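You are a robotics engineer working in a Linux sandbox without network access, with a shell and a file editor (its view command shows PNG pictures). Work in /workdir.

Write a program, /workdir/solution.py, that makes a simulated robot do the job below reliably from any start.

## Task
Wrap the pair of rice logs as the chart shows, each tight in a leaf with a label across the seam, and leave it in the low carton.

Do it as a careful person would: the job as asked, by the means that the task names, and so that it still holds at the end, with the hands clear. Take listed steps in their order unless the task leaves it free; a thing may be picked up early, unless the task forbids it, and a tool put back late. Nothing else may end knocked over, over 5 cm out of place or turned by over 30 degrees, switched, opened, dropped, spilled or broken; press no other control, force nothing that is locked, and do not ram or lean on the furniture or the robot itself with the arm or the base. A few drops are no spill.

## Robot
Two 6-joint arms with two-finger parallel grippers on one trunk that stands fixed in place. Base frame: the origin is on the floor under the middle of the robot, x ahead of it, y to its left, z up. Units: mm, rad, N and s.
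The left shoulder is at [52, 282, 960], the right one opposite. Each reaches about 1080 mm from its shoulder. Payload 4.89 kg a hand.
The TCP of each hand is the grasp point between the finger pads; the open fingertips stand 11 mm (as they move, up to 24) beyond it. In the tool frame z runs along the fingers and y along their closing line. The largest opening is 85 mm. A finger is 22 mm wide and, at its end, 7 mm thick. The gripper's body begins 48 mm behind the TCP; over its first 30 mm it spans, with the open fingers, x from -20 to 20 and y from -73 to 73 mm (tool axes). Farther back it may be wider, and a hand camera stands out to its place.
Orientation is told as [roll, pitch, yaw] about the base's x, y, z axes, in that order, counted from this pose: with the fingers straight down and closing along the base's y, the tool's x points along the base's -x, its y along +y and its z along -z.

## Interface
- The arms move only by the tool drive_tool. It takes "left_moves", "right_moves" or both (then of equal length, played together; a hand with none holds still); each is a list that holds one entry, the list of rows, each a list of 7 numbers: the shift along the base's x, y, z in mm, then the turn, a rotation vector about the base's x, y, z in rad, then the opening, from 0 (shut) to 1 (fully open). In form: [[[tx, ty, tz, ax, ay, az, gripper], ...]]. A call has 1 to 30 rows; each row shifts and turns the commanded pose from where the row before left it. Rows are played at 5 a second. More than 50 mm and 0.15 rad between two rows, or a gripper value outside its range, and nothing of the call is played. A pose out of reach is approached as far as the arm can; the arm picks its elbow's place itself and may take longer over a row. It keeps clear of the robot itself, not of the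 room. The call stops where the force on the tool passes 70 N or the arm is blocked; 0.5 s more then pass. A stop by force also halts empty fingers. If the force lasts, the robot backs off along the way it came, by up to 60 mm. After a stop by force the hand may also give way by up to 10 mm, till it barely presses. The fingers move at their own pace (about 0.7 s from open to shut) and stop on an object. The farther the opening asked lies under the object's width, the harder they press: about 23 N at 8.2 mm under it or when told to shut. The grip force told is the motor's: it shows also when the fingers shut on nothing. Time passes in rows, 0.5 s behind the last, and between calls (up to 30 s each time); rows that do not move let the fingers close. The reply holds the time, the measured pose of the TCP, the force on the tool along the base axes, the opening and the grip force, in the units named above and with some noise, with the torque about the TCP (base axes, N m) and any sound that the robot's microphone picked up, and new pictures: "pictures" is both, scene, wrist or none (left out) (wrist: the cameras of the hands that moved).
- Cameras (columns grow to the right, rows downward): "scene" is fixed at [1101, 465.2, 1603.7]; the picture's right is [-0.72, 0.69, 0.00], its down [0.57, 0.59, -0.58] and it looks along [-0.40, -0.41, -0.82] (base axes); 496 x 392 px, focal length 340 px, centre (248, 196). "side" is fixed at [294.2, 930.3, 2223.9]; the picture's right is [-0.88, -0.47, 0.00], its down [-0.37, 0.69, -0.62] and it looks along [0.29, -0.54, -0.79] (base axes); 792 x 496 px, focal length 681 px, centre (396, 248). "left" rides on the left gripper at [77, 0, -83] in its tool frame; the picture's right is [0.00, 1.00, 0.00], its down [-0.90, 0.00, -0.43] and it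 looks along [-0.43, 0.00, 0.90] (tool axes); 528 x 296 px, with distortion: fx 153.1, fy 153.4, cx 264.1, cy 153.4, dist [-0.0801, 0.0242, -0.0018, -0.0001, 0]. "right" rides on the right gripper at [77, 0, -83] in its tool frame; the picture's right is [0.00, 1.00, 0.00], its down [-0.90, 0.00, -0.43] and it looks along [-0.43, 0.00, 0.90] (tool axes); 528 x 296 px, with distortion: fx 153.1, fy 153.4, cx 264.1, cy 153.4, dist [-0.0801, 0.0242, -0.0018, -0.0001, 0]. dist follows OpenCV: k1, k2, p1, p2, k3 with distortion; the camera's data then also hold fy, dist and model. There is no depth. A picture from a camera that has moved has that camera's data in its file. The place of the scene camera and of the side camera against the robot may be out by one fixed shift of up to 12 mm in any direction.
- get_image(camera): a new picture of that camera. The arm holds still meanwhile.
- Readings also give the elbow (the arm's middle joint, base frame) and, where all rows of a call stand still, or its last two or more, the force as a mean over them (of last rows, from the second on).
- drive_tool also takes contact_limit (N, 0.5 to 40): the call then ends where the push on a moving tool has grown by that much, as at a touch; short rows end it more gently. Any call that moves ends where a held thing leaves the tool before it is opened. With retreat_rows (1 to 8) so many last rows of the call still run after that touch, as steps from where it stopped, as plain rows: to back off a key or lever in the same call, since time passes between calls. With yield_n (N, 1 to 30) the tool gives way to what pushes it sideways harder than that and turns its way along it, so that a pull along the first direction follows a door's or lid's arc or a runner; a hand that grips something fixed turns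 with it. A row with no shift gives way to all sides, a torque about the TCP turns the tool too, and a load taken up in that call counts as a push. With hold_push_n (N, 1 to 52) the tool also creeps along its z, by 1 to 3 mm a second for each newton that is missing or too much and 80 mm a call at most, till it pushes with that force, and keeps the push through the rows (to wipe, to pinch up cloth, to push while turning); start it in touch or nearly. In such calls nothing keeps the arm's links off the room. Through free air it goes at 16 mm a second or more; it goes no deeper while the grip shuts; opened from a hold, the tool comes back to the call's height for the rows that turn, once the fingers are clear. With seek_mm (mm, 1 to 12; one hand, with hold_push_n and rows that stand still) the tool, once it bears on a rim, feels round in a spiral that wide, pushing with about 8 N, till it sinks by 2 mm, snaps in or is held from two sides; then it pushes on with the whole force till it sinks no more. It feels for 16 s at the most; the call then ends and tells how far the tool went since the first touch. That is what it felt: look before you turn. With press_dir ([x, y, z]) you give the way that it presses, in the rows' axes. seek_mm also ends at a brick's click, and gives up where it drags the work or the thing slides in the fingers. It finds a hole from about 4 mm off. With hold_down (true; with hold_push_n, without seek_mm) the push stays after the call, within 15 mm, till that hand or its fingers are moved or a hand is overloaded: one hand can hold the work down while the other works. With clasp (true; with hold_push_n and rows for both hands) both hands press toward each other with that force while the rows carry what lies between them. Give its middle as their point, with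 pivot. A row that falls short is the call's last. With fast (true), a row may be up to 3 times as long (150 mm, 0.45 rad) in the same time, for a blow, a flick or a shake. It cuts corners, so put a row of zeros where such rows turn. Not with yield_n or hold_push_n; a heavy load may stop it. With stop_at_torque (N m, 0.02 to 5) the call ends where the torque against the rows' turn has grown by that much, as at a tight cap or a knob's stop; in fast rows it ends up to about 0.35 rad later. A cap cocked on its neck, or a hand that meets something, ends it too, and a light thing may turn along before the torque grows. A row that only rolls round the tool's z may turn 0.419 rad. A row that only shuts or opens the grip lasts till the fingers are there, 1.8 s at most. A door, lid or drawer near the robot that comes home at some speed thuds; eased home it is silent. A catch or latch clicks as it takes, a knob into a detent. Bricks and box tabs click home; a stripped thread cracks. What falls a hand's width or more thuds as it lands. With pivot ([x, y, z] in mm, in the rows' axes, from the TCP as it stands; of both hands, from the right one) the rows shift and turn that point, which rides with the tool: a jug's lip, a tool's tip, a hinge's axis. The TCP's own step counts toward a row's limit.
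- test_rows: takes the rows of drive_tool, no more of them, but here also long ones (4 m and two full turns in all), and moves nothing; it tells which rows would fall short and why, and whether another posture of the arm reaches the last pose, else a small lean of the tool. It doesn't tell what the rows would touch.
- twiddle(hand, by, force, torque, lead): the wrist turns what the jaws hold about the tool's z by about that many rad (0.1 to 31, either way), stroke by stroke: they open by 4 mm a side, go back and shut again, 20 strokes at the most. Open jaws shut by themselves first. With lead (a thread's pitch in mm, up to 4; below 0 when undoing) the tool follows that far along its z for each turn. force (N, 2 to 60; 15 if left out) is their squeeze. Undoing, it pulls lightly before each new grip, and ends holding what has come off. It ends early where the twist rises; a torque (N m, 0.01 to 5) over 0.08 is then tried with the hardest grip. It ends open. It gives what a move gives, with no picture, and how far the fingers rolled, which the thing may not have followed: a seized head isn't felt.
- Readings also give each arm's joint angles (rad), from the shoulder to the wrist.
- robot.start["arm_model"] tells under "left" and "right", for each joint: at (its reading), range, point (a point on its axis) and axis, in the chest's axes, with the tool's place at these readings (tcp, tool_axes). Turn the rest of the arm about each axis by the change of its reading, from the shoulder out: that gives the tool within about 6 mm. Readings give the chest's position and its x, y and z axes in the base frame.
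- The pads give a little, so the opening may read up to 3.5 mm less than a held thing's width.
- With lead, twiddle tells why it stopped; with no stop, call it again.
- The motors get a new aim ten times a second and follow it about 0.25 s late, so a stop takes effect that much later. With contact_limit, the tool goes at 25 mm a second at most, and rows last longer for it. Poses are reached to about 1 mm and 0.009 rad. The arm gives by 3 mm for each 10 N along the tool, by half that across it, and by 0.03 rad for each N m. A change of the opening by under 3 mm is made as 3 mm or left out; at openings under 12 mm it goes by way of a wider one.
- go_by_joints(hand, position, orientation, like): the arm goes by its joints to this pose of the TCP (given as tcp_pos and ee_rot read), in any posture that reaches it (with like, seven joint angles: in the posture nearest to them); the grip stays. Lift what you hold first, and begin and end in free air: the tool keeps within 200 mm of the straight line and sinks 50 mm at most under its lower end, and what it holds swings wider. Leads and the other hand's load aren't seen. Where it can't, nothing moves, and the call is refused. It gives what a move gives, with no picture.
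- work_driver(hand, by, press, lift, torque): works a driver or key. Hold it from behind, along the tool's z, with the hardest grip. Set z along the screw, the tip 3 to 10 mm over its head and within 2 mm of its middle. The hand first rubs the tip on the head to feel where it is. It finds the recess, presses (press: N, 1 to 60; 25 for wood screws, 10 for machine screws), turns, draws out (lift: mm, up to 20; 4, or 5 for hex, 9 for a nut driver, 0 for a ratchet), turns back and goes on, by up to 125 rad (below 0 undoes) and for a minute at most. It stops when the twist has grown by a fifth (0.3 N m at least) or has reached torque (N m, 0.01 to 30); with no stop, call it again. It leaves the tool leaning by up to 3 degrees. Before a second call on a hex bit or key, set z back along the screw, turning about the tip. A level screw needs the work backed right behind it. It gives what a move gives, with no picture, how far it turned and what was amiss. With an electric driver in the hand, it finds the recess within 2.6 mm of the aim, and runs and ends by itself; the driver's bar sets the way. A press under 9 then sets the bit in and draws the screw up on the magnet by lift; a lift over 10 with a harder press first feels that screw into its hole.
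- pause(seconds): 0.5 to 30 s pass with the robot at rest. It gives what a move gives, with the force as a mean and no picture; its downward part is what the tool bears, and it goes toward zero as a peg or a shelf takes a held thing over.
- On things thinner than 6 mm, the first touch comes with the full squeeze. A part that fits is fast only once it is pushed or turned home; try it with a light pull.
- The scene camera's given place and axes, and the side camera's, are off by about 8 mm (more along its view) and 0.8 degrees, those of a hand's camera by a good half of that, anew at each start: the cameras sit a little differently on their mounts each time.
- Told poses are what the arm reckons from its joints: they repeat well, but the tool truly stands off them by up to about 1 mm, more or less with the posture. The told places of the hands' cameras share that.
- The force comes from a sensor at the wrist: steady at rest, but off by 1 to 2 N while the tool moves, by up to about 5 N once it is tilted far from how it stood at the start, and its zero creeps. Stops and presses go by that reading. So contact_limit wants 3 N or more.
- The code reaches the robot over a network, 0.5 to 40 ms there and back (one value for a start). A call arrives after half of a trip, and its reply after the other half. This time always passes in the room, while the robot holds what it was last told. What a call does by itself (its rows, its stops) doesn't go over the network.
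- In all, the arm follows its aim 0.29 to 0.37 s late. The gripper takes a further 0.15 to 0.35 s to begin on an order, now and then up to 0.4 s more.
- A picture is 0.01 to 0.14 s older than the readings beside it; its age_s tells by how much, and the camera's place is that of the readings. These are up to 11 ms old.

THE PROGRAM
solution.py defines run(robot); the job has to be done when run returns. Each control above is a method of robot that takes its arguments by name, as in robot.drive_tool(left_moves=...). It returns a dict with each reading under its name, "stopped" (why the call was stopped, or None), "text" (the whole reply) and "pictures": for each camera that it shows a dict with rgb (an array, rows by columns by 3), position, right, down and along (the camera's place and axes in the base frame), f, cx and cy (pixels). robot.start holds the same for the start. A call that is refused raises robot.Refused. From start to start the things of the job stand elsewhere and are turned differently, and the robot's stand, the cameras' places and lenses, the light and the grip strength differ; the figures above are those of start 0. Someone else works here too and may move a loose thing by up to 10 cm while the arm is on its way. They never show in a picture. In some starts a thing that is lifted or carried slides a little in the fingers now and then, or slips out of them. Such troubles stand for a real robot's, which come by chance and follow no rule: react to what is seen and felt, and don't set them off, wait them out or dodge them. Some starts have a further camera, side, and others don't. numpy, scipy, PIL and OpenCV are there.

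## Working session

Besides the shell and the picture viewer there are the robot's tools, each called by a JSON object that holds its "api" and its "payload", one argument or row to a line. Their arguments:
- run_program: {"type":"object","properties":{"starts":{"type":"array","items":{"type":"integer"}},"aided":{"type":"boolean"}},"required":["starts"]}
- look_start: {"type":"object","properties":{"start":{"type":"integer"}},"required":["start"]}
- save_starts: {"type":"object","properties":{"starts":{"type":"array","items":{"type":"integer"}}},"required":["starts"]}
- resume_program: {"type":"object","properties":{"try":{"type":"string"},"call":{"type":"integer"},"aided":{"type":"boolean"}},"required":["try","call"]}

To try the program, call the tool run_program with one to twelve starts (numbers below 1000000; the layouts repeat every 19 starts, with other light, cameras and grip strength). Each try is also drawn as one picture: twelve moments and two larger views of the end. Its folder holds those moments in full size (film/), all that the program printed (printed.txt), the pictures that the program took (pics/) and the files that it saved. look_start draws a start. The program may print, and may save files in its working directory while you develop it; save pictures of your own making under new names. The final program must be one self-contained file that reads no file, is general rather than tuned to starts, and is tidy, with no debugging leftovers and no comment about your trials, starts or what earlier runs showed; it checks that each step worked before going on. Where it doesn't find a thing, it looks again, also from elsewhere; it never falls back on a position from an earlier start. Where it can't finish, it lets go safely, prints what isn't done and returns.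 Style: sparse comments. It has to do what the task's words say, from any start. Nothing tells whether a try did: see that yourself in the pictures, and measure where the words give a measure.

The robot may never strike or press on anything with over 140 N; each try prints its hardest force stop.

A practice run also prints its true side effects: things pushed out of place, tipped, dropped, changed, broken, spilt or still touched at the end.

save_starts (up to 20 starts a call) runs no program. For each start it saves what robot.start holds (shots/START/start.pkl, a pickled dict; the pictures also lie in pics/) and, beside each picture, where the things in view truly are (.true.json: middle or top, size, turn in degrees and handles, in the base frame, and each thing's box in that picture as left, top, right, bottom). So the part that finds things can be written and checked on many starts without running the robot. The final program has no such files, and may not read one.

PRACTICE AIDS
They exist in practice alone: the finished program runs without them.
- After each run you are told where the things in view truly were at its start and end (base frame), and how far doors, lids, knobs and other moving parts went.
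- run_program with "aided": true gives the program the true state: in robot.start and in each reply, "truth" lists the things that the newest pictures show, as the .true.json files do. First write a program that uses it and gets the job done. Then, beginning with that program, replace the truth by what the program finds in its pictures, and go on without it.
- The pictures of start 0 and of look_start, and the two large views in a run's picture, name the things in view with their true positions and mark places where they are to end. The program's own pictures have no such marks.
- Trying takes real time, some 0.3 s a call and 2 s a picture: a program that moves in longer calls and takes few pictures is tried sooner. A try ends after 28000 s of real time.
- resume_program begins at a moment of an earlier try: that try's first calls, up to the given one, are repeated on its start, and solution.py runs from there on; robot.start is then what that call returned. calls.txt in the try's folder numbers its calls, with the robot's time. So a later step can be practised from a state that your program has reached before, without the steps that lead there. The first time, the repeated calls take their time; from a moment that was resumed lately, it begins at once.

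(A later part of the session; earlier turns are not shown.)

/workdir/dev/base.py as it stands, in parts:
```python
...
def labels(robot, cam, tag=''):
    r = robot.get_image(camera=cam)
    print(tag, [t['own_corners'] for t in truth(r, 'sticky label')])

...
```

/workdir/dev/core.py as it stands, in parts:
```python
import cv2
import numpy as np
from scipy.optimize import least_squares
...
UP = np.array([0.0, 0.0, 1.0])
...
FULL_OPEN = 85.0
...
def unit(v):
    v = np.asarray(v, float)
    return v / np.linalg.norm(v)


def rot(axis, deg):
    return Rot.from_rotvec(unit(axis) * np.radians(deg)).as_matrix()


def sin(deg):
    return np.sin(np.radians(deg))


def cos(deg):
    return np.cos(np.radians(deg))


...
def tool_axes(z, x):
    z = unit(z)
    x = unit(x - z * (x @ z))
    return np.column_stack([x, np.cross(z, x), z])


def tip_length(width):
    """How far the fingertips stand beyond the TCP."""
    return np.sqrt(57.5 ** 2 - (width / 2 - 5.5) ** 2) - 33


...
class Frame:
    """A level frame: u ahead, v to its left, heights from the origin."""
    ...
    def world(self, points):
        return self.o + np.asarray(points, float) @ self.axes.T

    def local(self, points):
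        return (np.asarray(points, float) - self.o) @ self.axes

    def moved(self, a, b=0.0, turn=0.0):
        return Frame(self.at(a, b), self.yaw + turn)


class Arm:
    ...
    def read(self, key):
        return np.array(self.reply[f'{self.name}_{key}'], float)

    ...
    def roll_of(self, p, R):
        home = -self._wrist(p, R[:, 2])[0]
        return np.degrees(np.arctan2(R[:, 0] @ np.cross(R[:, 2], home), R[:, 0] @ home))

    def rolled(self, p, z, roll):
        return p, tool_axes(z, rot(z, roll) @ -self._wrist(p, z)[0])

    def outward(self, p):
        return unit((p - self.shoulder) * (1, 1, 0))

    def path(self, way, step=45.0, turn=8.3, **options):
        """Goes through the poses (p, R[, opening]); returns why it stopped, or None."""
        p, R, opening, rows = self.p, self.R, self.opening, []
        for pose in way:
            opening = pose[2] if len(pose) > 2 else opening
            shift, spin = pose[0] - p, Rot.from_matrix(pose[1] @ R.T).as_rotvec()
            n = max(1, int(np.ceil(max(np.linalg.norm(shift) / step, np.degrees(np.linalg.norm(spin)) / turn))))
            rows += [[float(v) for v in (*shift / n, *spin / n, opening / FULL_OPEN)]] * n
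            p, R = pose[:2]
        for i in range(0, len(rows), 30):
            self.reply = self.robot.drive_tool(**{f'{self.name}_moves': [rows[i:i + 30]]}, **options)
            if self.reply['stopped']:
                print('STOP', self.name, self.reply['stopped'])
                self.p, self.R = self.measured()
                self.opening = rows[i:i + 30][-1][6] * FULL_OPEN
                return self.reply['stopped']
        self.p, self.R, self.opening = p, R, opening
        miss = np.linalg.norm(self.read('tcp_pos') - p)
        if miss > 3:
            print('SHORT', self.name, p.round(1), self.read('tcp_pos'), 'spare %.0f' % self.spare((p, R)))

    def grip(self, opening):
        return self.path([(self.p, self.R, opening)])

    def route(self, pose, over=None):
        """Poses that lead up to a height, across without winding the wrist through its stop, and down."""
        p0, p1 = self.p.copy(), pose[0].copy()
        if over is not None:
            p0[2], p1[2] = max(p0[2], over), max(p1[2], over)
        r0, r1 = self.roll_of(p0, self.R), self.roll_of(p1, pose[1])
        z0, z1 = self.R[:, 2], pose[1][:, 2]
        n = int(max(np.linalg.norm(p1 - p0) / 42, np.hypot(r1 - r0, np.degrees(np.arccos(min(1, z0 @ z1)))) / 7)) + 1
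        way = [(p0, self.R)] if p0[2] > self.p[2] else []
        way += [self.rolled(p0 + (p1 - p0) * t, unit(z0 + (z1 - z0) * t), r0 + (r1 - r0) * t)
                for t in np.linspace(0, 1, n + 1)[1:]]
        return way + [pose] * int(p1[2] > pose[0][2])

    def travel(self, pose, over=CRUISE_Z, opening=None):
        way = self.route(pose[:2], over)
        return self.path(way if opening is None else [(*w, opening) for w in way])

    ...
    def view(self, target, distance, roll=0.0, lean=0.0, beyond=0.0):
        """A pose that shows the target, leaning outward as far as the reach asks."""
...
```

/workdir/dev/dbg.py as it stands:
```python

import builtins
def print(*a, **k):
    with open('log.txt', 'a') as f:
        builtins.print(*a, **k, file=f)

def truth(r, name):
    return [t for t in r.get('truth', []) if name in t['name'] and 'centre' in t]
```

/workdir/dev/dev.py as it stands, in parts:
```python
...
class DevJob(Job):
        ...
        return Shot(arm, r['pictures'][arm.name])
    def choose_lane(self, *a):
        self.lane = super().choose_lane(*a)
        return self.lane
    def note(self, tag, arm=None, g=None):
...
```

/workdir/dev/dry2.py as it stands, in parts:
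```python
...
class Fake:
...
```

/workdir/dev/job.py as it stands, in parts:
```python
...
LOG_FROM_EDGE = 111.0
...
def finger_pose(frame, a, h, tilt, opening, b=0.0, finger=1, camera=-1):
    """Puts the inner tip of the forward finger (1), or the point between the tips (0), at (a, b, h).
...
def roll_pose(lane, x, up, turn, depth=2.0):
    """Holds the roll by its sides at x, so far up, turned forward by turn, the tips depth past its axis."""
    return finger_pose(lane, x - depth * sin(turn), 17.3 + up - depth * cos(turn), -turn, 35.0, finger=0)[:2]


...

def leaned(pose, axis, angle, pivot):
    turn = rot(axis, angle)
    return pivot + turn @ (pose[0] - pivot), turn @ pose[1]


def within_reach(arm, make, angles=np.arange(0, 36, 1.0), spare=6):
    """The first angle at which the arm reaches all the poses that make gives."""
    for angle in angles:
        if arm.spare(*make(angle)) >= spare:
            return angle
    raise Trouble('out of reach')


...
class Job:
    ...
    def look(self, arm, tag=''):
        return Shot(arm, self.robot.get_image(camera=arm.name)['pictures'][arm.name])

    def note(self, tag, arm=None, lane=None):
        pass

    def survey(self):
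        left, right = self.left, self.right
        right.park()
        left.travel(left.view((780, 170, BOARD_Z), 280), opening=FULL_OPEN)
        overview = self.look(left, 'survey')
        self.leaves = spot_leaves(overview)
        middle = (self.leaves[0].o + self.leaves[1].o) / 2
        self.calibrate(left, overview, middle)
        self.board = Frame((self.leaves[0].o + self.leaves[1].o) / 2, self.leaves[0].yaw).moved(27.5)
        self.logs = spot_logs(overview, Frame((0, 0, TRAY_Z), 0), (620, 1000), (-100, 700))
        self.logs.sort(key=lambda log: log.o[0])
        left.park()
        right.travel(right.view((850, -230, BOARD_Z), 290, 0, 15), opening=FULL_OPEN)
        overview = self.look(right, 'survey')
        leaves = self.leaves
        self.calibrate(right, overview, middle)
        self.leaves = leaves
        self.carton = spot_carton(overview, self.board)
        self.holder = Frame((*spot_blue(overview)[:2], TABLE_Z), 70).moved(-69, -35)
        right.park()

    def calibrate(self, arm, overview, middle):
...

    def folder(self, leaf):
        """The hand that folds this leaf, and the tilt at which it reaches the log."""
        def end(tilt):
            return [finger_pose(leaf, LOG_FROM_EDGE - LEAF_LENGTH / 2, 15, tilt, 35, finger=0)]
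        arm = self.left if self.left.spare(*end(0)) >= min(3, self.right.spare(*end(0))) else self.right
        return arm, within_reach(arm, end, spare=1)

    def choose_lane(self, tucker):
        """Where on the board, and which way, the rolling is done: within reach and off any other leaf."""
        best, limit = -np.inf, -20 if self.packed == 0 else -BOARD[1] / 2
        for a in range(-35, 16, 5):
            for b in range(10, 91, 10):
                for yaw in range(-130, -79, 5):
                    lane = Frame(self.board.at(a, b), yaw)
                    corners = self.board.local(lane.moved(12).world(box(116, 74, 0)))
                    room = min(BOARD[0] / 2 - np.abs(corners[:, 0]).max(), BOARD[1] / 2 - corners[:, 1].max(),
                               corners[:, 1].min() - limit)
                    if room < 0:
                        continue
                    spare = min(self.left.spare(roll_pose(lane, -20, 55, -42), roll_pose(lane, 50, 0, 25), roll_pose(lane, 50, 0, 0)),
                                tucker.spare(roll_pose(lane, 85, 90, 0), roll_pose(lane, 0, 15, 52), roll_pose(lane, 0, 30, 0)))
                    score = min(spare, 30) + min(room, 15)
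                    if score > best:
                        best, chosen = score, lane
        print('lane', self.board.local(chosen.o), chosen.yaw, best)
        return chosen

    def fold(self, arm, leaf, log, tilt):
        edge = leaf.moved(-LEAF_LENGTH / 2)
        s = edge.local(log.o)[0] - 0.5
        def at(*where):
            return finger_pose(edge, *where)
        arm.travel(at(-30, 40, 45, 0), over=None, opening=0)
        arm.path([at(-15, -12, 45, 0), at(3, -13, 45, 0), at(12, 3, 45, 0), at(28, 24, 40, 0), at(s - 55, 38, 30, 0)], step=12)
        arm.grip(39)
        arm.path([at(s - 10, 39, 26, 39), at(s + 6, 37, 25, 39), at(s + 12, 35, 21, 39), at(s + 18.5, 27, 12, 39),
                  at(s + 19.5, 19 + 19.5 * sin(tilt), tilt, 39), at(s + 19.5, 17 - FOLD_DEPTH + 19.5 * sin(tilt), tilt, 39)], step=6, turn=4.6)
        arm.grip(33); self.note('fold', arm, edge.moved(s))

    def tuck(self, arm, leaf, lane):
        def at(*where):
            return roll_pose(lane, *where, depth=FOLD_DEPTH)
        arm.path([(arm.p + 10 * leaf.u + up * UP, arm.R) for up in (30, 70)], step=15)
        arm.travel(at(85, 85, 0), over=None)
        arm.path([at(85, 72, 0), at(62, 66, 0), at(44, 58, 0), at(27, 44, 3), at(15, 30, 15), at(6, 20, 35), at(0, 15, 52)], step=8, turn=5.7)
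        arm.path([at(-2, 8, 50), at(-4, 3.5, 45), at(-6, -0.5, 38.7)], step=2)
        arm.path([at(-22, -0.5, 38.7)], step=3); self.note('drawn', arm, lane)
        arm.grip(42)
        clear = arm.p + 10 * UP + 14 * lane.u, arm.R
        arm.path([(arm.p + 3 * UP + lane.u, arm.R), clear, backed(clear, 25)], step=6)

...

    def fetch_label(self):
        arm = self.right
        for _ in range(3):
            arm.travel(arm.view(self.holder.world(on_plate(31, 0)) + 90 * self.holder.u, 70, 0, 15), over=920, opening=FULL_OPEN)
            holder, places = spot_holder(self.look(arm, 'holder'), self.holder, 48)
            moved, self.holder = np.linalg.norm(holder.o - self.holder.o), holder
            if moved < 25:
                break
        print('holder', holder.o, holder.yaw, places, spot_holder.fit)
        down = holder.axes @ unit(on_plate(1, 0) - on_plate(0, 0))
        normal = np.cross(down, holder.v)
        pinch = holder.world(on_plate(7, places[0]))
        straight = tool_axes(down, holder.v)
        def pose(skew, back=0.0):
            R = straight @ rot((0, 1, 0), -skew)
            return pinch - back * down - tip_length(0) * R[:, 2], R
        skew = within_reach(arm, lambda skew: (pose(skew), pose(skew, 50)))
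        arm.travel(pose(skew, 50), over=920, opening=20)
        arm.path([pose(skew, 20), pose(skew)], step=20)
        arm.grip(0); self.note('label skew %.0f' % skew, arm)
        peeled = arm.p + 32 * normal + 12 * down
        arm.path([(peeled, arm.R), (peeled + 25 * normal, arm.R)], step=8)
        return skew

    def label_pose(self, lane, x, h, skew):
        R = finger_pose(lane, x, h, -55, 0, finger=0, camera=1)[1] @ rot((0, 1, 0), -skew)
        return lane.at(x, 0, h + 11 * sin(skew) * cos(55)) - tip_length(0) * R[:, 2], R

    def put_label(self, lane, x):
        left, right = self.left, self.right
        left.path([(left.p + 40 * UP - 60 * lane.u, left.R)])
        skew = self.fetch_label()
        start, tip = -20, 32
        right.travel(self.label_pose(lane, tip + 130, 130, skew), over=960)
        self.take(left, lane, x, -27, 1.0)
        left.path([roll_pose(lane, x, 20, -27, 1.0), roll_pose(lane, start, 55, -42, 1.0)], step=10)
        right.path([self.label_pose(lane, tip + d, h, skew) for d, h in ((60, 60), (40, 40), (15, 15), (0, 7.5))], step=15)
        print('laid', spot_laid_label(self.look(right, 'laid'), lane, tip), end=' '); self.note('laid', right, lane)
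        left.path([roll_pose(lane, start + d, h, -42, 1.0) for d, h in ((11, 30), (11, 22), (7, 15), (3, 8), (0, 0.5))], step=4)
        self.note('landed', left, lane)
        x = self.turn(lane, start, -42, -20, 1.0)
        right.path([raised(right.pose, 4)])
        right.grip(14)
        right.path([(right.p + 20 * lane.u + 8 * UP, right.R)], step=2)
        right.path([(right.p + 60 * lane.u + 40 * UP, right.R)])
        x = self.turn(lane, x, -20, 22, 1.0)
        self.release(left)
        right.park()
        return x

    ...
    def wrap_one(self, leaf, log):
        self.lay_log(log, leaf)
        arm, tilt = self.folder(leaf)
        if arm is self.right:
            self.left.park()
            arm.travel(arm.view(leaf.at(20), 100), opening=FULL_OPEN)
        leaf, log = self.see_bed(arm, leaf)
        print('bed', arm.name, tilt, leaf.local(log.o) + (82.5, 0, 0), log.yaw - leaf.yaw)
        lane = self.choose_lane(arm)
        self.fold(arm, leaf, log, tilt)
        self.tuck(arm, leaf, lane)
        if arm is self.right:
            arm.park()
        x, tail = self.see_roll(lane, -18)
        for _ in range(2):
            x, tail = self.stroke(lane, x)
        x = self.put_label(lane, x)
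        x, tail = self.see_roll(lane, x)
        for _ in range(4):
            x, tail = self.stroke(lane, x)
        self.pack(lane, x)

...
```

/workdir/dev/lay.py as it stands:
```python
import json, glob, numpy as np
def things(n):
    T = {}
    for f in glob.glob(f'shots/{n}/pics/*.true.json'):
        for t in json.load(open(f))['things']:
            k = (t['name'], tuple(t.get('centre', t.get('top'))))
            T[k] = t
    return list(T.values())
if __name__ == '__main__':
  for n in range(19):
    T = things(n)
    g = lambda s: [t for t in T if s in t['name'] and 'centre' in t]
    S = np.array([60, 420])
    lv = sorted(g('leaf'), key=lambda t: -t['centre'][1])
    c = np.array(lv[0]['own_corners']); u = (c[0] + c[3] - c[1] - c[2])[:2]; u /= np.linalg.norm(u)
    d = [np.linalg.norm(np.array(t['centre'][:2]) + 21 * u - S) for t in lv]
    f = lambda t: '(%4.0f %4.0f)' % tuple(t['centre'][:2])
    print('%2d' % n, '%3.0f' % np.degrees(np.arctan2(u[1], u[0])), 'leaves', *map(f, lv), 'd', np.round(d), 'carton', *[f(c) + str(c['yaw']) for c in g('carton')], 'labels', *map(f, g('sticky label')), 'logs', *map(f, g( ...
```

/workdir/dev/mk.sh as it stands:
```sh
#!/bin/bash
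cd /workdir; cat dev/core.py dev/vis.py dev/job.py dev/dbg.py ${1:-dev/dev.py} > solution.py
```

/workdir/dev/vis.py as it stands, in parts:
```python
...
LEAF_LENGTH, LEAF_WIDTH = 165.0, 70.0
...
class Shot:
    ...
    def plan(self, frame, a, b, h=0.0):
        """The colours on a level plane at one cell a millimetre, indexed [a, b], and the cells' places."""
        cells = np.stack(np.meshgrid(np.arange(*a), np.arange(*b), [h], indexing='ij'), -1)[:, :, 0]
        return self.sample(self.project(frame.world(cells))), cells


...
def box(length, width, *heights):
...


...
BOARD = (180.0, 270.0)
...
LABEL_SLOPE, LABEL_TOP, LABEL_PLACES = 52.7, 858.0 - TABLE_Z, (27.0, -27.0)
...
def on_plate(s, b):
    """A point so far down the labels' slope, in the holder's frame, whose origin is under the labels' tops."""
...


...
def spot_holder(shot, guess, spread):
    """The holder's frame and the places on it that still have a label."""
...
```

```bash
cd /workdir; python3 - <<'E'
import re
s=open('dev/core.py').read()
s=s.replace("""        way = [(p0, self.R)] if p0[2] > self.p[2] else []
        way += [self.rolled(p0 + (p1 - p0) * t, unit(z0 + (z1 - z0) * t), r0 + (r1 - r0) * t)
                for t in np.linspace(0, 1, n + 1)[1:]]
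        return way + [pose] * int(p1[2] > pose[0][2])
""","""        way = [(p0, self.R)] if p0[2] > self.p[2] else []
        way += [self.rolled(p0 + (p1 - p0) * t, unit(z0 + (z1 - z0) * t), r0 + (r1 - r0) * t)
                for t in np.linspace(0, 1, n + 1)[1:]]
        way = [(p - max(0, -self.spare((p, R))) * self.outward(p), R) for p, R in way]
        return (way if p1[2] > pose[0][2] else way[:-1]) + [pose]
""")
open('dev/core.py','w').write(s)
s=open('dev/job.py').read()
a=s.index("    def folder(self"); b=s.index("    def fold(self")
s=s[:a]+'''    def choose_lane(self, tucker):
        """Where on the board, and which way, to roll: within reach and off any other leaf. Also the reach to spare."""
        options, limit = [], -20 if self.packed == 0 else -BOARD[1] / 2
        for a, b, yaw in itertools.product(range(-35, 16, 5), range(10, 91, 10), range(-130, -79, 5)):
            lane = Frame(self.board.at(a, b), yaw)
            corners = self.board.local(lane.moved(12).world(box(116, 74, 0)))
            room = min(BOARD[0] / 2 - np.abs(corners[:, 0]).max(), BOARD[1] / 2 - corners[:, 1].max(),
                       corners[:, 1].min() - limit)
            if room < 0 or abs(self.right.roll_of(*label_pose(lane, 160, 130, 10))) > 163:
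                continue
            spare = min(self.left.spare(roll_pose(lane, -20, 55, -42), roll_pose(lane, 50, 0, 25), roll_pose(lane, 50, 0, 0)),
                        tucker.spare(roll_pose(lane, 85, 85, 0), roll_pose(lane, 0, 15, 52), roll_pose(lane, 0, 30, 0)))
            options.append((min(spare, 30) + min(room, 15), lane, spare))
        return max(options, key=lambda option: option[0])[1:]

    def plan_fold(self, leaf):
        """The hand that folds this leaf, the tilt at which it reaches the log, and the lane."""
        def end(tilt):
            return [finger_pose(leaf, LOG_FROM_EDGE - LEAF_LENGTH / 2, 15, tilt, 35, finger=0)]
        plans = []
        for arm in (self.left, self.right):
            lane, spare = self.choose_lane(arm)
            plans.append((min(spare, arm.spare(*end(0)) + 8, 10), arm, lane))
        _, arm, lane = max(plans, key=lambda plan: plan[0])
        print('lane', self.board.local(lane.o), lane.yaw, _)
        return arm, within_reach(arm, end, spare=1), lane

'''+s[b:]
a=s.index("    def label_pose(self"); b=s.index("    def put_label(self")
s=s[:a]+s[b:]
s=s.replace("self.label_pose","label_pose")
s=s.replace("def leaned(",'''def label_pose(lane, x, h, skew):
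    """Shut fingertips at (x, h) that point back along the lane and hold a label glue up."""
    R = finger_pose(lane, x, h, -55, 0, finger=0, camera=1)[1] @ rot((0, 1, 0), -skew)
    return lane.at(x, 0, h + 11 * sin(skew) * cos(55)) - tip_length(0) * R[:, 2], R


def leaned(''')
s=s.replace("arm, tilt = self.folder(leaf)","arm, tilt, lane = self.plan_fold(leaf)").replace("        lane = self.choose_lane(arm)\n        self.fold","        self.fold")
s=s.replace("right.path([(right.p + 60 * lane.u + 40 * UP, right.R)])","right.path([(right.p + 140 * lane.u + 100 * UP, right.R)])")
open('dev/job.py','w').write(s)
s=open('dev/core.py').read().replace("import cv2\n","import itertools\n\nimport cv2\n"); open('dev/core.py','w').write(s)
s=open('dev/dev.py').read().replace("""    def choose_lane(self, *a):
        self.lane = super().choose_lane(*a)
        return self.lane""","""    def plan_fold(self, *a):
        r = super().plan_fold(*a); self.lane = r[2]
        return r"""); open('dev/dev.py','w').write(s)
E
dev/mk.sh; python3 dev/dry2.py 0 1 2 5 15 16 | cut -c1-220
```

```text
0 t345 204 (0, 'left', ['pack', 'wrap_one', 'run']) (147, 'right', ['grip', 'put_label', 'wrap_one']) 
     lane [-15.  70.   0.] -105 10; bed left 0.0; skew 0; pack right 0.0; lane [-20.  10.   0.] -110 10; bed left 0.0; skew 0; pack left 0.0;
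1 t364 212 (-15, 'right', ['tuck', 'wrap_one', 'run']) (147, 'right', ['grip', 'put_label', 'wrap_one']) 
     lane [-25.  70.   0.] -115 -6.0; bed right 2.0; skew 0; pack right 0.0; lane [-25.  70.   0.] -115 -6.0; bed right 0.0; skew 0; pack right 0.0;
ROLL right ['travel', 'put_label', 'wrap_one'] -170.13133143333638
ROLL right ['travel', 'put_label', 'wrap_one'] -170.13133143333638
ROLL right ['travel', 'put_label', 'wrap_one'] -170.13133143333636
ROLL right ['put_label', 'wrap_one', 'run'] -174.59225112346772
ROLL right ['travel', 'park', 'put_label'] -174.59225112346772
2 t355 209 (0, 'right', ['travel', 'put_label', 'wrap_one']) (146, 'right', ['grip', 'put_label', 'wrap_one']) 
     lane [-15.  70.   0.] -115 10; bed left 0.0; skew 6; pack right 0.0; lane [-15.  30.   0.] -115 10; bed right 0.0; skew 17; pack right 0.0;
5 t362 212 (0, 'left', ['travel', 'park', 'wrap_one']) (147, 'right', ['grip', 'put_label', 'wrap_one']) 
     lane [-25.  70.   0.] -110 10; bed left 0.0; skew 0; pack right 0.0; lane [-15.  10.   0.] -115 7.0; bed right 0.0; skew 0; pack right 0.0;
15 t346 206 (-2, 'right', ['grip', 'put_label', 'wrap_one']) (147, 'right', ['grip', 'put_label', 'wrap_one']) 
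     lane [ 5. 70.  0.] -95 10; bed left 0.0; skew 0; pack left 0.0; lane [-25.  50.   0.] -95 10; bed left 0.0; skew 0; pack left 0.0;
16 t361 212 (2, 'left', ['travel', 'park', 'wrap_one']) (147, 'right', ['grip', 'put_label', 'wrap_one']) 
     lane [-15.  70.   0.] -110 10; bed left 0.0; skew 0; pack right 0.0; lane [-10.  10.   0.] -115 9.0; bed right 0.0; skew 9; pack right 0.0;
```

```bash
cd /workdir; python3 - <<'E'
s=open('dev/job.py').read()
a=s.index("    def fetch_label(self"); b=s.index("    def put_label(self")
s=s[:a]+'''    def see_holder(self):
        arm = self.right
        for _ in range(3):
            arm.travel(arm.view(self.holder.world(on_plate(31, 0)) + 90 * self.holder.u, 70, 0, 15), over=920, opening=FULL_OPEN)
            holder, self.labels = spot_holder(self.look(arm, 'holder'), self.holder, 48)
            moved, self.holder = np.linalg.norm(holder.o - self.holder.o), holder
            if moved < 25:
                break
        print('holder', holder.o, holder.yaw, self.labels, spot_holder.fit)

    def pinch_skew(self):
        """How far askew the fingers must take the next label to reach it."""
        return within_reach(self.right, lambda skew: [pinch_pose(self.holder, self.labels[0], skew, back) for back in (0, 50)])

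    def fetch_label(self):
        arm = self.right
        self.see_holder()
        skew = self.pinch_skew()
        def at(back):
            return pinch_pose(self.holder, self.labels[0], skew, back)
        arm.travel(at(50), over=920, opening=20)
        arm.path([at(20), at(0)], step=20)
        arm.grip(0); self.note('label skew %.0f' % skew, arm)
        face = self.holder.u * sin(LABEL_SLOPE) + UP * cos(LABEL_SLOPE)
        peeled = at(-12)[0] + 32 * face
        arm.path([(peeled, arm.R), (peeled + 25 * face, arm.R)], step=8)
        self.labels = self.labels[1:]
        return skew

'''+s[b:]
s=s.replace("def label_pose(",'''def pinch_pose(holder, place, skew, back=0.0):
    """Pinches the top of the label at that place, or stands so far back from it."""
    R = tool_axes(holder.u * cos(LABEL_SLOPE) - UP * sin(LABEL_SLOPE), holder.v) @ rot((0, 1, 0), -skew)
    return holder.world(on_plate(7 - back, place)) - tip_length(0) * R[:, 2], R


def label_pose(''')
s=s.replace("""moved(-69, -35)
""","""moved(-69, -35)
        self.see_holder()
""")
s=s.replace("options, limit = [], -20 if self.packed == 0 else -BOARD[1] / 2","options, limit, skew = [], -20 if self.packed == 0 else -BOARD[1] / 2, self.pinch_skew()")
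s=s.replace("label_pose(lane, 160, 130, 10))) > 163","label_pose(lane, 150, 100, skew))) > 168")
s=s.replace("right.p + 140 * lane.u + 100 * UP","right.p + 100 * lane.u + 80 * UP").replace("label_pose(lane, tip + 130, 130, skew)","label_pose(lane, tip + 90, 120, skew)")
s=s.replace("""            options.append((min(spare, 30)""","""            if DEBUG and tucker is self.left and spare > -8: print('pack', a, b, yaw, room, [self.left.spare(p) for p in (roll_pose(lane, -20, 55, -42), roll_pose(lane, 50, 0, 25), roll_pose(lane, 50, 0, 0), roll_pose(lane, 85, 85, 0), roll_pose(lane, 0, 15, 52), roll_pose(lane, 0, 30, 0))])
            options.append((min(spare, 30)""")
open('dev/job.py','w').write('DEBUG=1\n'+s)
E
python3 dev/dry2.py 1 | tr ';' '\n' | head -20; sed -i '/DEBUG/d' dev/job.py
```

```text
1 t366 213 (-15, 'right', ['tuck', 'wrap_one', 'run']) (147, 'right', ['grip', 'put_label', 'wrap_one']) 
     lane [-25.  70.   0.] -115 -6.0
 bed right 2.0
 skew 0
 pack right 0.0
 lane [-25.  70.   0.] -115 -6.0
 bed right 0.0
 skew 0
 pack right 0.0
```

```bash
cd /workdir; cat > tmp/t5.py <<'E'
import sys; sys.argv=['x','0']
src=open('dev/dry2.py').read().rsplit('for n in (map',1)[0]; exec(src)
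f=Fake(1); L=f.arm['left']; R=f.arm['right']
B=Frame((867,-69,765),-6.2)
for a,b,yaw in ((-25,70,-115),(-30,70,-110),(-30,75,-115),(-35,75,-115),(-35,75,-120)):
    lane=Frame(B.at(a,b),yaw); c=B.local(lane.moved(12).world(box(116,74,0)))
    print(a,b,yaw,c[:,0].min().round(),c[:,1].min().round(),c[:,1].max().round(),[round(L.spare(p)) for p in (roll_pose(lane, -20, 55, -42), roll_pose(lane, 50, 0, 25), roll_pose(lane, 50, 0, 0), roll_pose(lane, 85, 85, 0), roll_pose(lane, 0, 15, 52), roll_pose(lane, 0, 30, 0))],[round(R.spare(p)) for p in ( roll_pose(lane, 85, 85, 0), roll_pose(lane, 0, 15, 52), roll_pose(lane, 0, 30, 0))])
E
python3 tmp/t5.py
```

```text
-25 70 -115 -83.0 -8.0 125.0 [-3, -6, 11, -7, -16, 11] [63, 153, 8]
-30 70 -110 -83.0 -7.0 123.0 [22, -16, 11, -10, -32, 15] [63, 148, 12]
-30 75 -115 -88.0 -3.0 130.0 [3, 1, 17, -1, -9, 17] [65, 155, 9]
-35 75 -115 -93.0 -3.0 130.0 [8, 5, 22, 4, -5, 22] [69, 160, 13]
-35 75 -120 -97.0 -4.0 132.0 [-12, 20, 26, 11, 14, 22] [74, 168, 13]
```

```bash
cd /workdir; python3 - <<'E'
s=open('dev/job.py').read()
s=s.replace("range(-35, 16, 5), range(10, 91, 10), range(-130, -79, 5)","range(-36, 5, 4), range(12, 85, 8), range(-124, -84, 3)")
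s=s.replace("box(116, 74, 0)","box(116, 66, 0)").replace("-20 if self.packed == 0","-16 if self.packed == 0")
s=s.replace("arm.path([(arm.p + 10 * leaf.u + up * UP, arm.R) for up in (30, 70)], step=15)","arm.path([arm.reachable(arm.p + 10 * leaf.u + up * UP, arm.R) for up in (30, 70)], step=15)")
open('dev/job.py','w').write(s)
s=open('dev/core.py').read()
s=s.replace("way = [(p - max(0, -self.spare((p, R))) * self.outward(p), R) for p, R in way]","way = [self.reachable(*w) for w in way]")
s=s.replace("    def path(self",'''    def reachable(self, p, R):
        """The pose, drawn toward the shoulder if it lies too far."""
        return p + min(0, self.spare((p, R))) * self.outward(p), R

    def path(self''')
open('dev/core.py','w').write(s)
E
dev/mk.sh; time python3 dev/dry2.py 0 1 2 5 15 16 | cut -c1-220
```

```text
0 t347 207 (0, 'left', ['pack', 'wrap_one', 'run']) (147, 'right', ['grip', 'put_label', 'wrap_one']) 
     lane [-36.  68.   0.] -94 10; bed left 0.0; skew 0; pack right 0.0; lane [-36.  52.   0.] -97 10; bed left 0.0; skew 0; pack left 0.0;
1 t367 214 (-2, 'left', ['release', 'stroke', 'wrap_one']) (147, 'right', ['grip', 'put_label', 'wrap_one']) 
     lane [-32.  76.   0.] -115 3.0; bed right 2.0; skew 0; pack right 0.0; lane [-32.  76.   0.] -115 4.0; bed right 0.0; skew 0; pack right 0.0;
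2 t358 210 (0, 'right', ['travel', 'put_label', 'wrap_one']) (146, 'right', ['grip', 'put_label', 'wrap_one']) 
     lane [-24.  68.   0.] -112 10; bed left 0.0; skew 6; pack right 0.0; lane [-16.  36.   0.] -115 10; bed right 0.0; skew 17; pack right 0.0;
5 t364 213 (0, 'left', ['travel', 'park', 'wrap_one']) (147, 'right', ['grip', 'put_label', 'wrap_one']) 
     lane [-32.  68.   0.] -109 10; bed left 0.0; skew 0; pack right 0.0; lane [-24.  12.   0.] -112 10; bed right 0.0; skew 0; pack right 0.0;
15 t347 207 (9, 'right', ['travel', 'see_holder', 'survey']) (147, 'right', ['grip', 'put_label', 'wrap_one']) 
     lane [-36.  68.   0.] -88 10; bed left 0.0; skew 0; pack left 0.0; lane [-36.  12.   0.] -91 10; bed left 0.0; skew 0; pack left 0.0;
16 t364 213 (2, 'left', ['travel', 'park', 'wrap_one']) (147, 'right', ['grip', 'put_label', 'wrap_one']) 
     lane [-12.  68.   0.] -115 10; bed left 0.0; skew 0; pack right 0.0; lane [-12.  12.   0.] -115 10.0; bed right 0.0; skew 9; pack right 0.0;
real	0m18.208s
user	0m18.281s
sys	0m0.076s
```

{"api": "run_program", "payload": {
  "starts": [209,210,211,216,218,224],
  "aided": true
}}

```text
start 209: the program ran to its end; ended at 185 s after 108 calls; force stops 0; side effects: none; picture: runs/020_start209/film.png
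truly, at the start (base frame, mm): low carton top [732.0, -216.0, 744.0], turned -65.0 degrees; long banana leaf middle [794.0, 118.0, 765.0], its own corners [[879.0, 146.0, 765.0], [714.0, 159.0, 765.0], [709.0, 89.0, 765.0], [874.0, 77.0, 765.0]], 100% lying open; long banana leaf middle [785.0, -2.0, 765.0], its own corners [[870.0, 27.0, 765.0], [705.0, 39.0, 765.0], [700.0, -30.0, 765.0], [865.0, -43.0, 765.0]], 100% lying open; sticky rice log middle [785.0, 368.0, 760.0], turned 2.0 degrees; sticky rice log middle [855.0, 371.0, 760.0], turned 2.0 degrees; sticky label middle [892.0, -253.0, 834.0], its own corners [[871.0, -263.0, 858.0], [896.0, -276.0, 858.0], [913.0, -243.0, 809.0], [888.0, -230.0, 809.0]], 73% lying open; sticky label middle [941.0, -277.0, 834.0], its own corners [[920.0, -288.0, 858.0], [945.0, -300.0, 858.0], [961.0, -267.0, 809.0], [936.0, -254.0, 809.0]], 70% lying open; low carton middle [732.0, -216.0, 760.0], turned -65.0 degrees; small blue tray middle [820.0, 370.0, 745.0], turned -88.0 degrees; wrapping board middle [817.0, 56.0, 752.0], turned -94.0 degrees
truly, at the end (base frame, mm): low carton top [732.0, -216.0, 744.0], turned -65.0 degrees; long banana leaf middle [784.0, 91.0, 787.0], its own corners [[822.0, 107.0, 796.0], [816.0, 73.0, 778.0], [746.0, 77.0, 780.0], [752.0, 111.0, 795.0]], 25% lying open; long banana leaf middle [785.0, -2.0, 765.0], its own corners [[870.0, 27.0, 765.0], [705.0, 39.0, 765.0], [700.0, -30.0, 765.0], [865.0, -43.0, 765.0]], 100% lying open; sticky rice log middle [784.0, 93.0, 783.0], turned -95.0 degrees; sticky rice log middle [855.0, 371.0, 760.0], turned 2.0 degrees; sticky label middle [782.0, 103.0, 784.0], its own corners [[796.0, 92.0, 765.0], [768.0, 94.0, 765.0], [767.0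, 91.0, 804.0], [795.0, 89.0, 804.0]], 42% lying open; sticky label middle [941.0, -277.0, 834.0], its own corners [[920.0, -288.0, 858.0], [945.0, -300.0, 858.0], [961.0, -267.0, 809.0], [936.0, -254.0, 809.0]], 70% lying open; wrapping board middle [817.0, 56.0, 752.0], turned -94.0 degrees; small blue tray middle [820.0, 370.0, 745.0], turned -88.0 degrees; low carton middle [732.0, -216.0, 760.0], turned -65.0 degrees; wrapping chart middle [1075.0, 243.0, 873.0], turned -90.0 degrees; label holder middle [947.0, -204.0, 791.0], turned -27.0 degrees

start 210: the program ran to its end; ended at 176 s after 94 calls; force stops 0; side effects: wr label is still touched; picture: runs/020_start210/film.png
truly, at the start (base frame, mm): low carton top [727.0, -326.0, 744.0], turned -90.0 degrees; long banana leaf middle [846.0, -6.0, 765.0], its own corners [[932.0, 20.0, 765.0], [768.0, 38.0, 765.0], [760.0, -31.0, 765.0], [924.0, -49.0, 765.0]], 100% lying open; long banana leaf middle [833.0, -125.0, 765.0], its own corners [[919.0, -99.0, 765.0], [755.0, -81.0, 765.0], [747.0, -151.0, 765.0], [911.0, -169.0, 765.0]], 100% lying open; sticky rice log middle [768.0, 198.0, 760.0], turned -8.0 degrees; sticky rice log middle [837.0, 188.0, 760.0], turned -8.0 degrees; sticky label middle [908.0, -400.0, 834.0], its own corners [[887.0, -411.0, 858.0], [913.0, -423.0, 858.0], [929.0, -390.0, 809.0], [903.0, -378.0, 809.0]], 70% lying open; sticky label middle [957.0, -423.0, 834.0], its own corners [[936.0, -434.0, 858.0], [962.0, -446.0, 858.0], [977.0, -412.0, 809.0], [952.0, -401.0, 809.0]], 69% lying open; low carton middle [727.0, -326.0, 760.0], turned -90.0 degrees; small blue tray middle [803.0, 193.0, 745.0], turned -98.0 degrees
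truly, at the end (base frame, mm): low carton top [727.0, -326.0, 744.0], turned -90.0 degrees; long banana leaf middle [786.0, -12.0, 781.0], its own corners [[815.0, -41.0, 795.0], [819.0, -12.0, 770.0], [754.0, 12.0, 765.0], [751.0, -12.0, 794.0]], 26% lying open; long banana leaf middle [833.0, -125.0, 765.0], its own corners [[919.0, -99.0, 765.0], [755.0, -81.0, 765.0], [747.0, -151.0, 765.0], [911.0, -169.0, 765.0]], 100% lying open; sticky rice log middle [785.0, -8.0, 784.0], turned -111.0 degrees; sticky rice log middle [837.0, 188.0, 760.0], turned -8.0 degrees; sticky label middle [782.0, -17.0, 804.0], its own corners [[796.0, -20.0, 831.0], [770.0, -7.0, 832.0], [766.0, -21.0, 776.0], [792.0, -31.0, 777.0]], 36% lying open; sticky label middle [957.0, -423.0, 834.0], its own corners [[936.0, -434.0, 858.0], [962.0, -446.0, 858.0], [977.0, -412.0, 809.0], [952.0, -401.0, 809.0]], 69% lying open; wrapping board middle [867.0, -68.0, 752.0], turned -96.0 degrees; small blue tray middle [803.0, 193.0, 745.0], turned -98.0 degrees; low carton middle [727.0, -326.0, 760.0], turned -90.0 degrees; wrapping chart middle [1187.0, -58.0, 873.0], turned -94.0 degrees; label holder middle [962.0, -350.0, 791.0], turned -25.0 degrees

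start 211: the program ran to its end; ended at 91 s after 50 calls; force stops 0; side effects: none; picture: runs/020_start211/film.png
truly, at the start (base frame, mm): low carton top [735.0, -309.0, 744.0], turned -106.0 degrees; long banana leaf middle [815.0, 48.0, 765.0], its own corners [[898.0, 83.0, 765.0], [733.0, 82.0, 765.0], [733.0, 13.0, 765.0], [898.0, 13.0, 765.0]], 100% lying open; long banana leaf middle [816.0, -72.0, 765.0], its own corners [[898.0, -37.0, 765.0], [733.0, -37.0, 765.0], [733.0, -107.0, 765.0], [898.0, -107.0, 765.0]], 100% lying open; sticky rice log middle [812.0, 266.0, 760.0], turned -18.0 degrees; sticky rice log middle [878.0, 244.0, 760.0], turned -18.0 degrees; sticky label middle [990.0, -290.0, 834.0], its own corners [[974.0, -307.0, 858.0], [1002.0, -309.0, 858.0], [1005.0, -272.0, 809.0], [977.0, -270.0, 809.0]], 71% lying open; sticky label middle [1044.0, -293.0, 834.0], its own corners [[1028.0, -311.0, 858.0], [1056.0, -313.0, 858.0], [1059.0, -276.0, 809.0], [1031.0, -274.0, 809.0]], 71% lying open; small blue tray middle [845.0, 255.0, 745.0], turned -108.0 degrees; low carton middle [735.0, -309.0, 760.0], turned -106.0 degrees; wrapping board middle [843.0, -12.0, 752.0], turned -90.0 degrees
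truly, at the end (base frame, mm): low carton top [735.0, -309.0, 744.0], turned -106.0 degrees; long banana leaf middle [837.0, 107.0, 764.0], its own corners [[843.0, 19.0, 765.0], [896.0, 173.0, 764.0], [831.0, 195.0, 752.0], [776.0, 41.0, 765.0]], 100% lying open; long banana leaf middle [816.0, -72.0, 765.0], its own corners [[898.0, -37.0, 765.0], [733.0, -37.0, 765.0], [733.0, -107.0, 765.0], [898.0, -107.0, 765.0]], 100% lying open; sticky rice log middle [828.0, 85.0, 782.0], turned -112.0 degrees; sticky rice log middle [878.0, 245.0, 760.0], turned -18.0 degrees; sticky label middle [990.0, -290.0, 834.0], its own corners [[974.0, -307.0, 858.0], [1002.0, -309.0, 858.0], [1005.0, -272.0, 809.0], [977.0, -270.0, 809.0]], 71% lying open; sticky label middle [1044.0, -293.0, 834.0], its own corners [[1028.0, -311.0, 858.0], [1056.0, -313.0, 858.0], [1059.0, -276.0, 809.0], [1031.0, -274.0, 809.0]], 71% lying open; wrapping board middle [843.0, -12.0, 752.0], turned -90.0 degrees; small blue tray middle [845.0, 256.0, 745.0], turned -108.0 degrees; low carton middle [735.0, -309.0, 760.0], turned -106.0 degrees; wrapping chart middle [1076.0, 225.0, 873.0], turned -92.0 degrees; label holder middle [1021.0, -223.0, 791.0], turned -4.0 degrees

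start 216: the program ran to its end; ended at 188 s after 111 calls; force stops 0; side effects: none; picture: runs/020_start216/film.png
truly, at the start (base frame, mm): low carton top [764.0, -217.0, 744.0], turned -103.0 degrees; long banana leaf middle [805.0, 191.0, 765.0], its own corners [[892.0, 215.0, 765.0], [728.0, 237.0, 765.0], [719.0, 167.0, 765.0], [883.0, 146.0, 765.0]], 100% lying open; long banana leaf middle [790.0, 72.0, 765.0], its own corners [[876.0, 96.0, 765.0], [713.0, 118.0, 765.0], [703.0, 48.0, 765.0], [867.0, 27.0, 765.0]], 100% lying open; sticky rice log middle [735.0, 380.0, 760.0], turned 18.0 degrees; sticky rice log middle [802.0, 402.0, 760.0], turned 18.0 degrees; sticky label middle [891.0, -197.0, 834.0], its own corners [[868.0, -202.0, 858.0], [888.0, -221.0, 858.0], [913.0, -193.0, 809.0], [893.0, -174.0, 809.0]], 71% lying open; sticky label middle [931.0, -234.0, 834.0], its own corners [[908.0, -238.0, 858.0], [928.0, -257.0, 858.0], [953.0, -229.0, 809.0], [933.0, -211.0, 809.0]], 73% lying open; low carton middle [764.0, -217.0, 760.0], turned -103.0 degrees; label holder middle [957.0, -165.0, 791.0], turned -42.0 degrees; small blue tray middle [769.0, 391.0, 745.0], turned -72.0 degrees; wrapping board middle [825.0, 128.0, 752.0], turned -97.0 degrees
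truly, at the end (base frame, mm): low carton top [764.0, -217.0, 744.0], turned -103.0 degrees; long banana leaf middle [817.0, 172.0, 787.0], its own corners [[857.0, 187.0, 789.0], [846.0, 151.0, 785.0], [777.0, 160.0, 789.0], [787.0, 195.0, 787.0]], 26% lying open; long banana leaf middle [790.0, 72.0, 765.0], its own corners [[876.0, 96.0, 765.0], [713.0, 118.0, 765.0], [703.0, 48.0, 765.0], [867.0, 27.0, 765.0]], 100% lying open; sticky rice log middle [814.0, 172.0, 783.0], turned 83.0 degrees; sticky rice log middle [802.0, 402.0, 760.0], turned 18.0 degrees; sticky label middle [811.0, 182.0, 780.0], its own corners [[823.0, 163.0, 765.0], [795.0, 167.0, 765.0], [796.0, 179.0, 801.0], [824.0, 176.0, 801.0]], 53% lying open; sticky label middle [931.0, -234.0, 834.0], its own corners [[908.0, -238.0, 858.0], [928.0, -257.0, 858.0], [953.0, -229.0, 809.0], [933.0, -211.0, 809.0]], 73% lying open; wrapping board middle [825.0, 128.0, 752.0], turned -97.0 degrees; small blue tray middle [769.0, 391.0, 745.0], turned -72.0 degrees; wrapping chart middle [1076.0, 281.0, 873.0], turned -83.0 degrees; low carton middle [764.0, -217.0, 760.0], turned -103.0 degrees; label holder middle [957.0, -165.0, 791.0], turned -42.0 degrees

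start 218: the program ran to its end; ended at 200 s after 108 calls; force stops 0; side effects: none; picture: runs/020_start218/film.png
truly, at the start (base frame, mm): low carton top [753.0, -65.0, 744.0], turned -101.0 degrees; long banana leaf middle [848.0, 261.0, 765.0], its own corners [[935.0, 280.0, 765.0], [773.0, 310.0, 765.0], [760.0, 242.0, 765.0], [922.0, 211.0, 765.0]], 100% lying open; long banana leaf middle [825.0, 143.0, 765.0], its own corners [[913.0, 162.0, 765.0], [751.0, 192.0, 765.0], [738.0, 124.0, 765.0], [900.0, 93.0, 765.0]], 100% lying open; sticky rice log middle [745.0, 469.0, 760.0], turned -14.0 degrees; sticky rice log middle [813.0, 452.0, 760.0], turned -14.0 degrees; sticky label middle [903.0, -121.0, 834.0], its own corners [[881.0, -130.0, 858.0], [906.0, -144.0, 858.0], [924.0, -112.0, 809.0], [900.0, -98.0, 809.0]], 71% lying open; sticky label middle [950.0, -148.0, 834.0], its own corners [[928.0, -157.0, 858.0], [952.0, -171.0, 858.0], [971.0, -139.0, 809.0], [947.0, -125.0, 809.0]], 71% lying open; low carton middle [753.0, -65.0, 760.0], turned -101.0 degrees; label holder middle [961.0, -75.0, 791.0], turned -30.0 degrees; small blue tray middle [779.0, 460.0, 745.0], turned -104.0 degrees
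truly, at the end (base frame, mm): low carton top [753.0, -65.0, 744.0], turned -101.0 degrees; long banana leaf middle [864.0, 238.0, 786.0], its own corners [[903.0, 249.0, 793.0], [894.0, 216.0, 783.0], [825.0, 228.0, 784.0], [835.0, 262.0, 792.0]], 26% lying open; long banana leaf middle [825.0, 143.0, 765.0], its own corners [[913.0, 162.0, 765.0], [751.0, 192.0, 765.0], [738.0, 124.0, 765.0], [900.0, 93.0, 765.0]], 100% lying open; sticky rice log middle [863.0, 239.0, 782.0], turned -142.0 degrees; sticky rice log middle [813.0, 452.0, 760.0], turned -14.0 degrees; sticky label middle [868.0, 249.0, 781.0], its own corners [[879.0, 232.0, 765.0], [852.0, 237.0, 765.0], [853.0, 243.0, 802.0], [880.0, 239.0, 802.0]], 44% lying open; sticky label middle [950.0, -148.0, 834.0], its own corners [[928.0, -157.0, 858.0], [952.0, -171.0, 858.0], [971.0, -139.0, 809.0], [947.0, -125.0, 809.0]], 71% lying open; wrapping board middle [864.0, 197.0, 752.0], turned -101.0 degrees; small blue tray middle [779.0, 461.0, 745.0], turned -105.0 degrees; wrapping chart middle [1099.0, 396.0, 873.0], turned -92.0 degrees; low carton middle [753.0, -65.0, 760.0], turned -101.0 degrees; label holder middle [961.0, -75.0, 791.0], turned -30.0 degrees

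start 224: the program ran to its end; ended at 173 s after 95 calls; force stops 0; side effects: wr label is still touched; picture: runs/020_start224/film.png
truly, at the start (base frame, mm): low carton top [761.0, -61.0, 744.0], turned -87.0 degrees; long banana leaf middle [809.0, 287.0, 765.0], its own corners [[889.0, 327.0, 765.0], [724.0, 318.0, 765.0], [728.0, 248.0, 765.0], [893.0, 257.0, 765.0]], 100% lying open; long banana leaf middle [815.0, 167.0, 765.0], its own corners [[895.0, 207.0, 765.0], [731.0, 198.0, 765.0], [734.0, 128.0, 765.0], [899.0, 137.0, 765.0]], 100% lying open; sticky rice log middle [750.0, 493.0, 760.0], turned 2.0 degrees; sticky rice log middle [820.0, 495.0, 760.0], turned 2.0 degrees; sticky label middle [886.0, -100.0, 834.0], its own corners [[863.0, -108.0, 858.0], [886.0, -124.0, 858.0], [908.0, -93.0, 809.0], [885.0, -77.0, 809.0]], 73% lying open; sticky label middle [930.0, -131.0, 834.0], its own corners [[908.0, -138.0, 858.0], [931.0, -154.0, 858.0], [952.0, -124.0, 809.0], [929.0, -108.0, 809.0]], 73% lying open; small blue tray middle [785.0, 494.0, 745.0], turned -88.0 degrees; wrapping board middle [839.0, 229.0, 752.0], turned -87.0 degrees; low carton middle [761.0, -61.0, 760.0], turned -87.0 degrees; wrapping chart middle [1110.0, 363.0, 873.0], turned -101.0 degrees
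truly, at the end (base frame, mm): low carton top [761.0, -61.0, 744.0], turned -87.0 degrees; long banana leaf middle [830.0, 402.0, 766.0], its own corners [[867.0, 366.0, 740.0], [868.0, 367.0, 795.0], [799.0, 362.0, 794.0], [797.0, 362.0, 740.0]], 48% lying open; long banana leaf middle [815.0, 167.0, 765.0], its own corners [[895.0, 207.0, 765.0], [731.0, 198.0, 765.0], [734.0, 128.0, 765.0], [899.0, 137.0, 765.0]], 100% lying open; sticky rice log middle [838.0, 355.0, 781.0], turned -85.0 degrees; sticky rice log middle [820.0, 495.0, 760.0], turned 1.0 degrees; sticky label middle [791.0, 229.0, 939.0], its own corners [[805.0, 232.0, 970.0], [777.0, 230.0, 970.0], [777.0, 228.0, 908.0], [805.0, 229.0, 908.0]], 11% lying open; sticky label middle [930.0, -131.0, 834.0], its own corners [[908.0, -138.0, 858.0], [931.0, -154.0, 858.0], [952.0, -124.0, 809.0], [929.0, -108.0, 809.0]], 73% lying open; wrapping board middle [839.0, 229.0, 752.0], turned -87.0 degrees; small blue tray middle [785.0, 495.0, 745.0], turned -89.0 degrees; wrapping chart middle [1110.0, 363.0, 873.0], turned -101.0 degrees; low carton middle [761.0, -61.0, 760.0], turned -87.0 degrees; label holder middle [947.0, -59.0, 791.0], turned -35.0 degrees
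```

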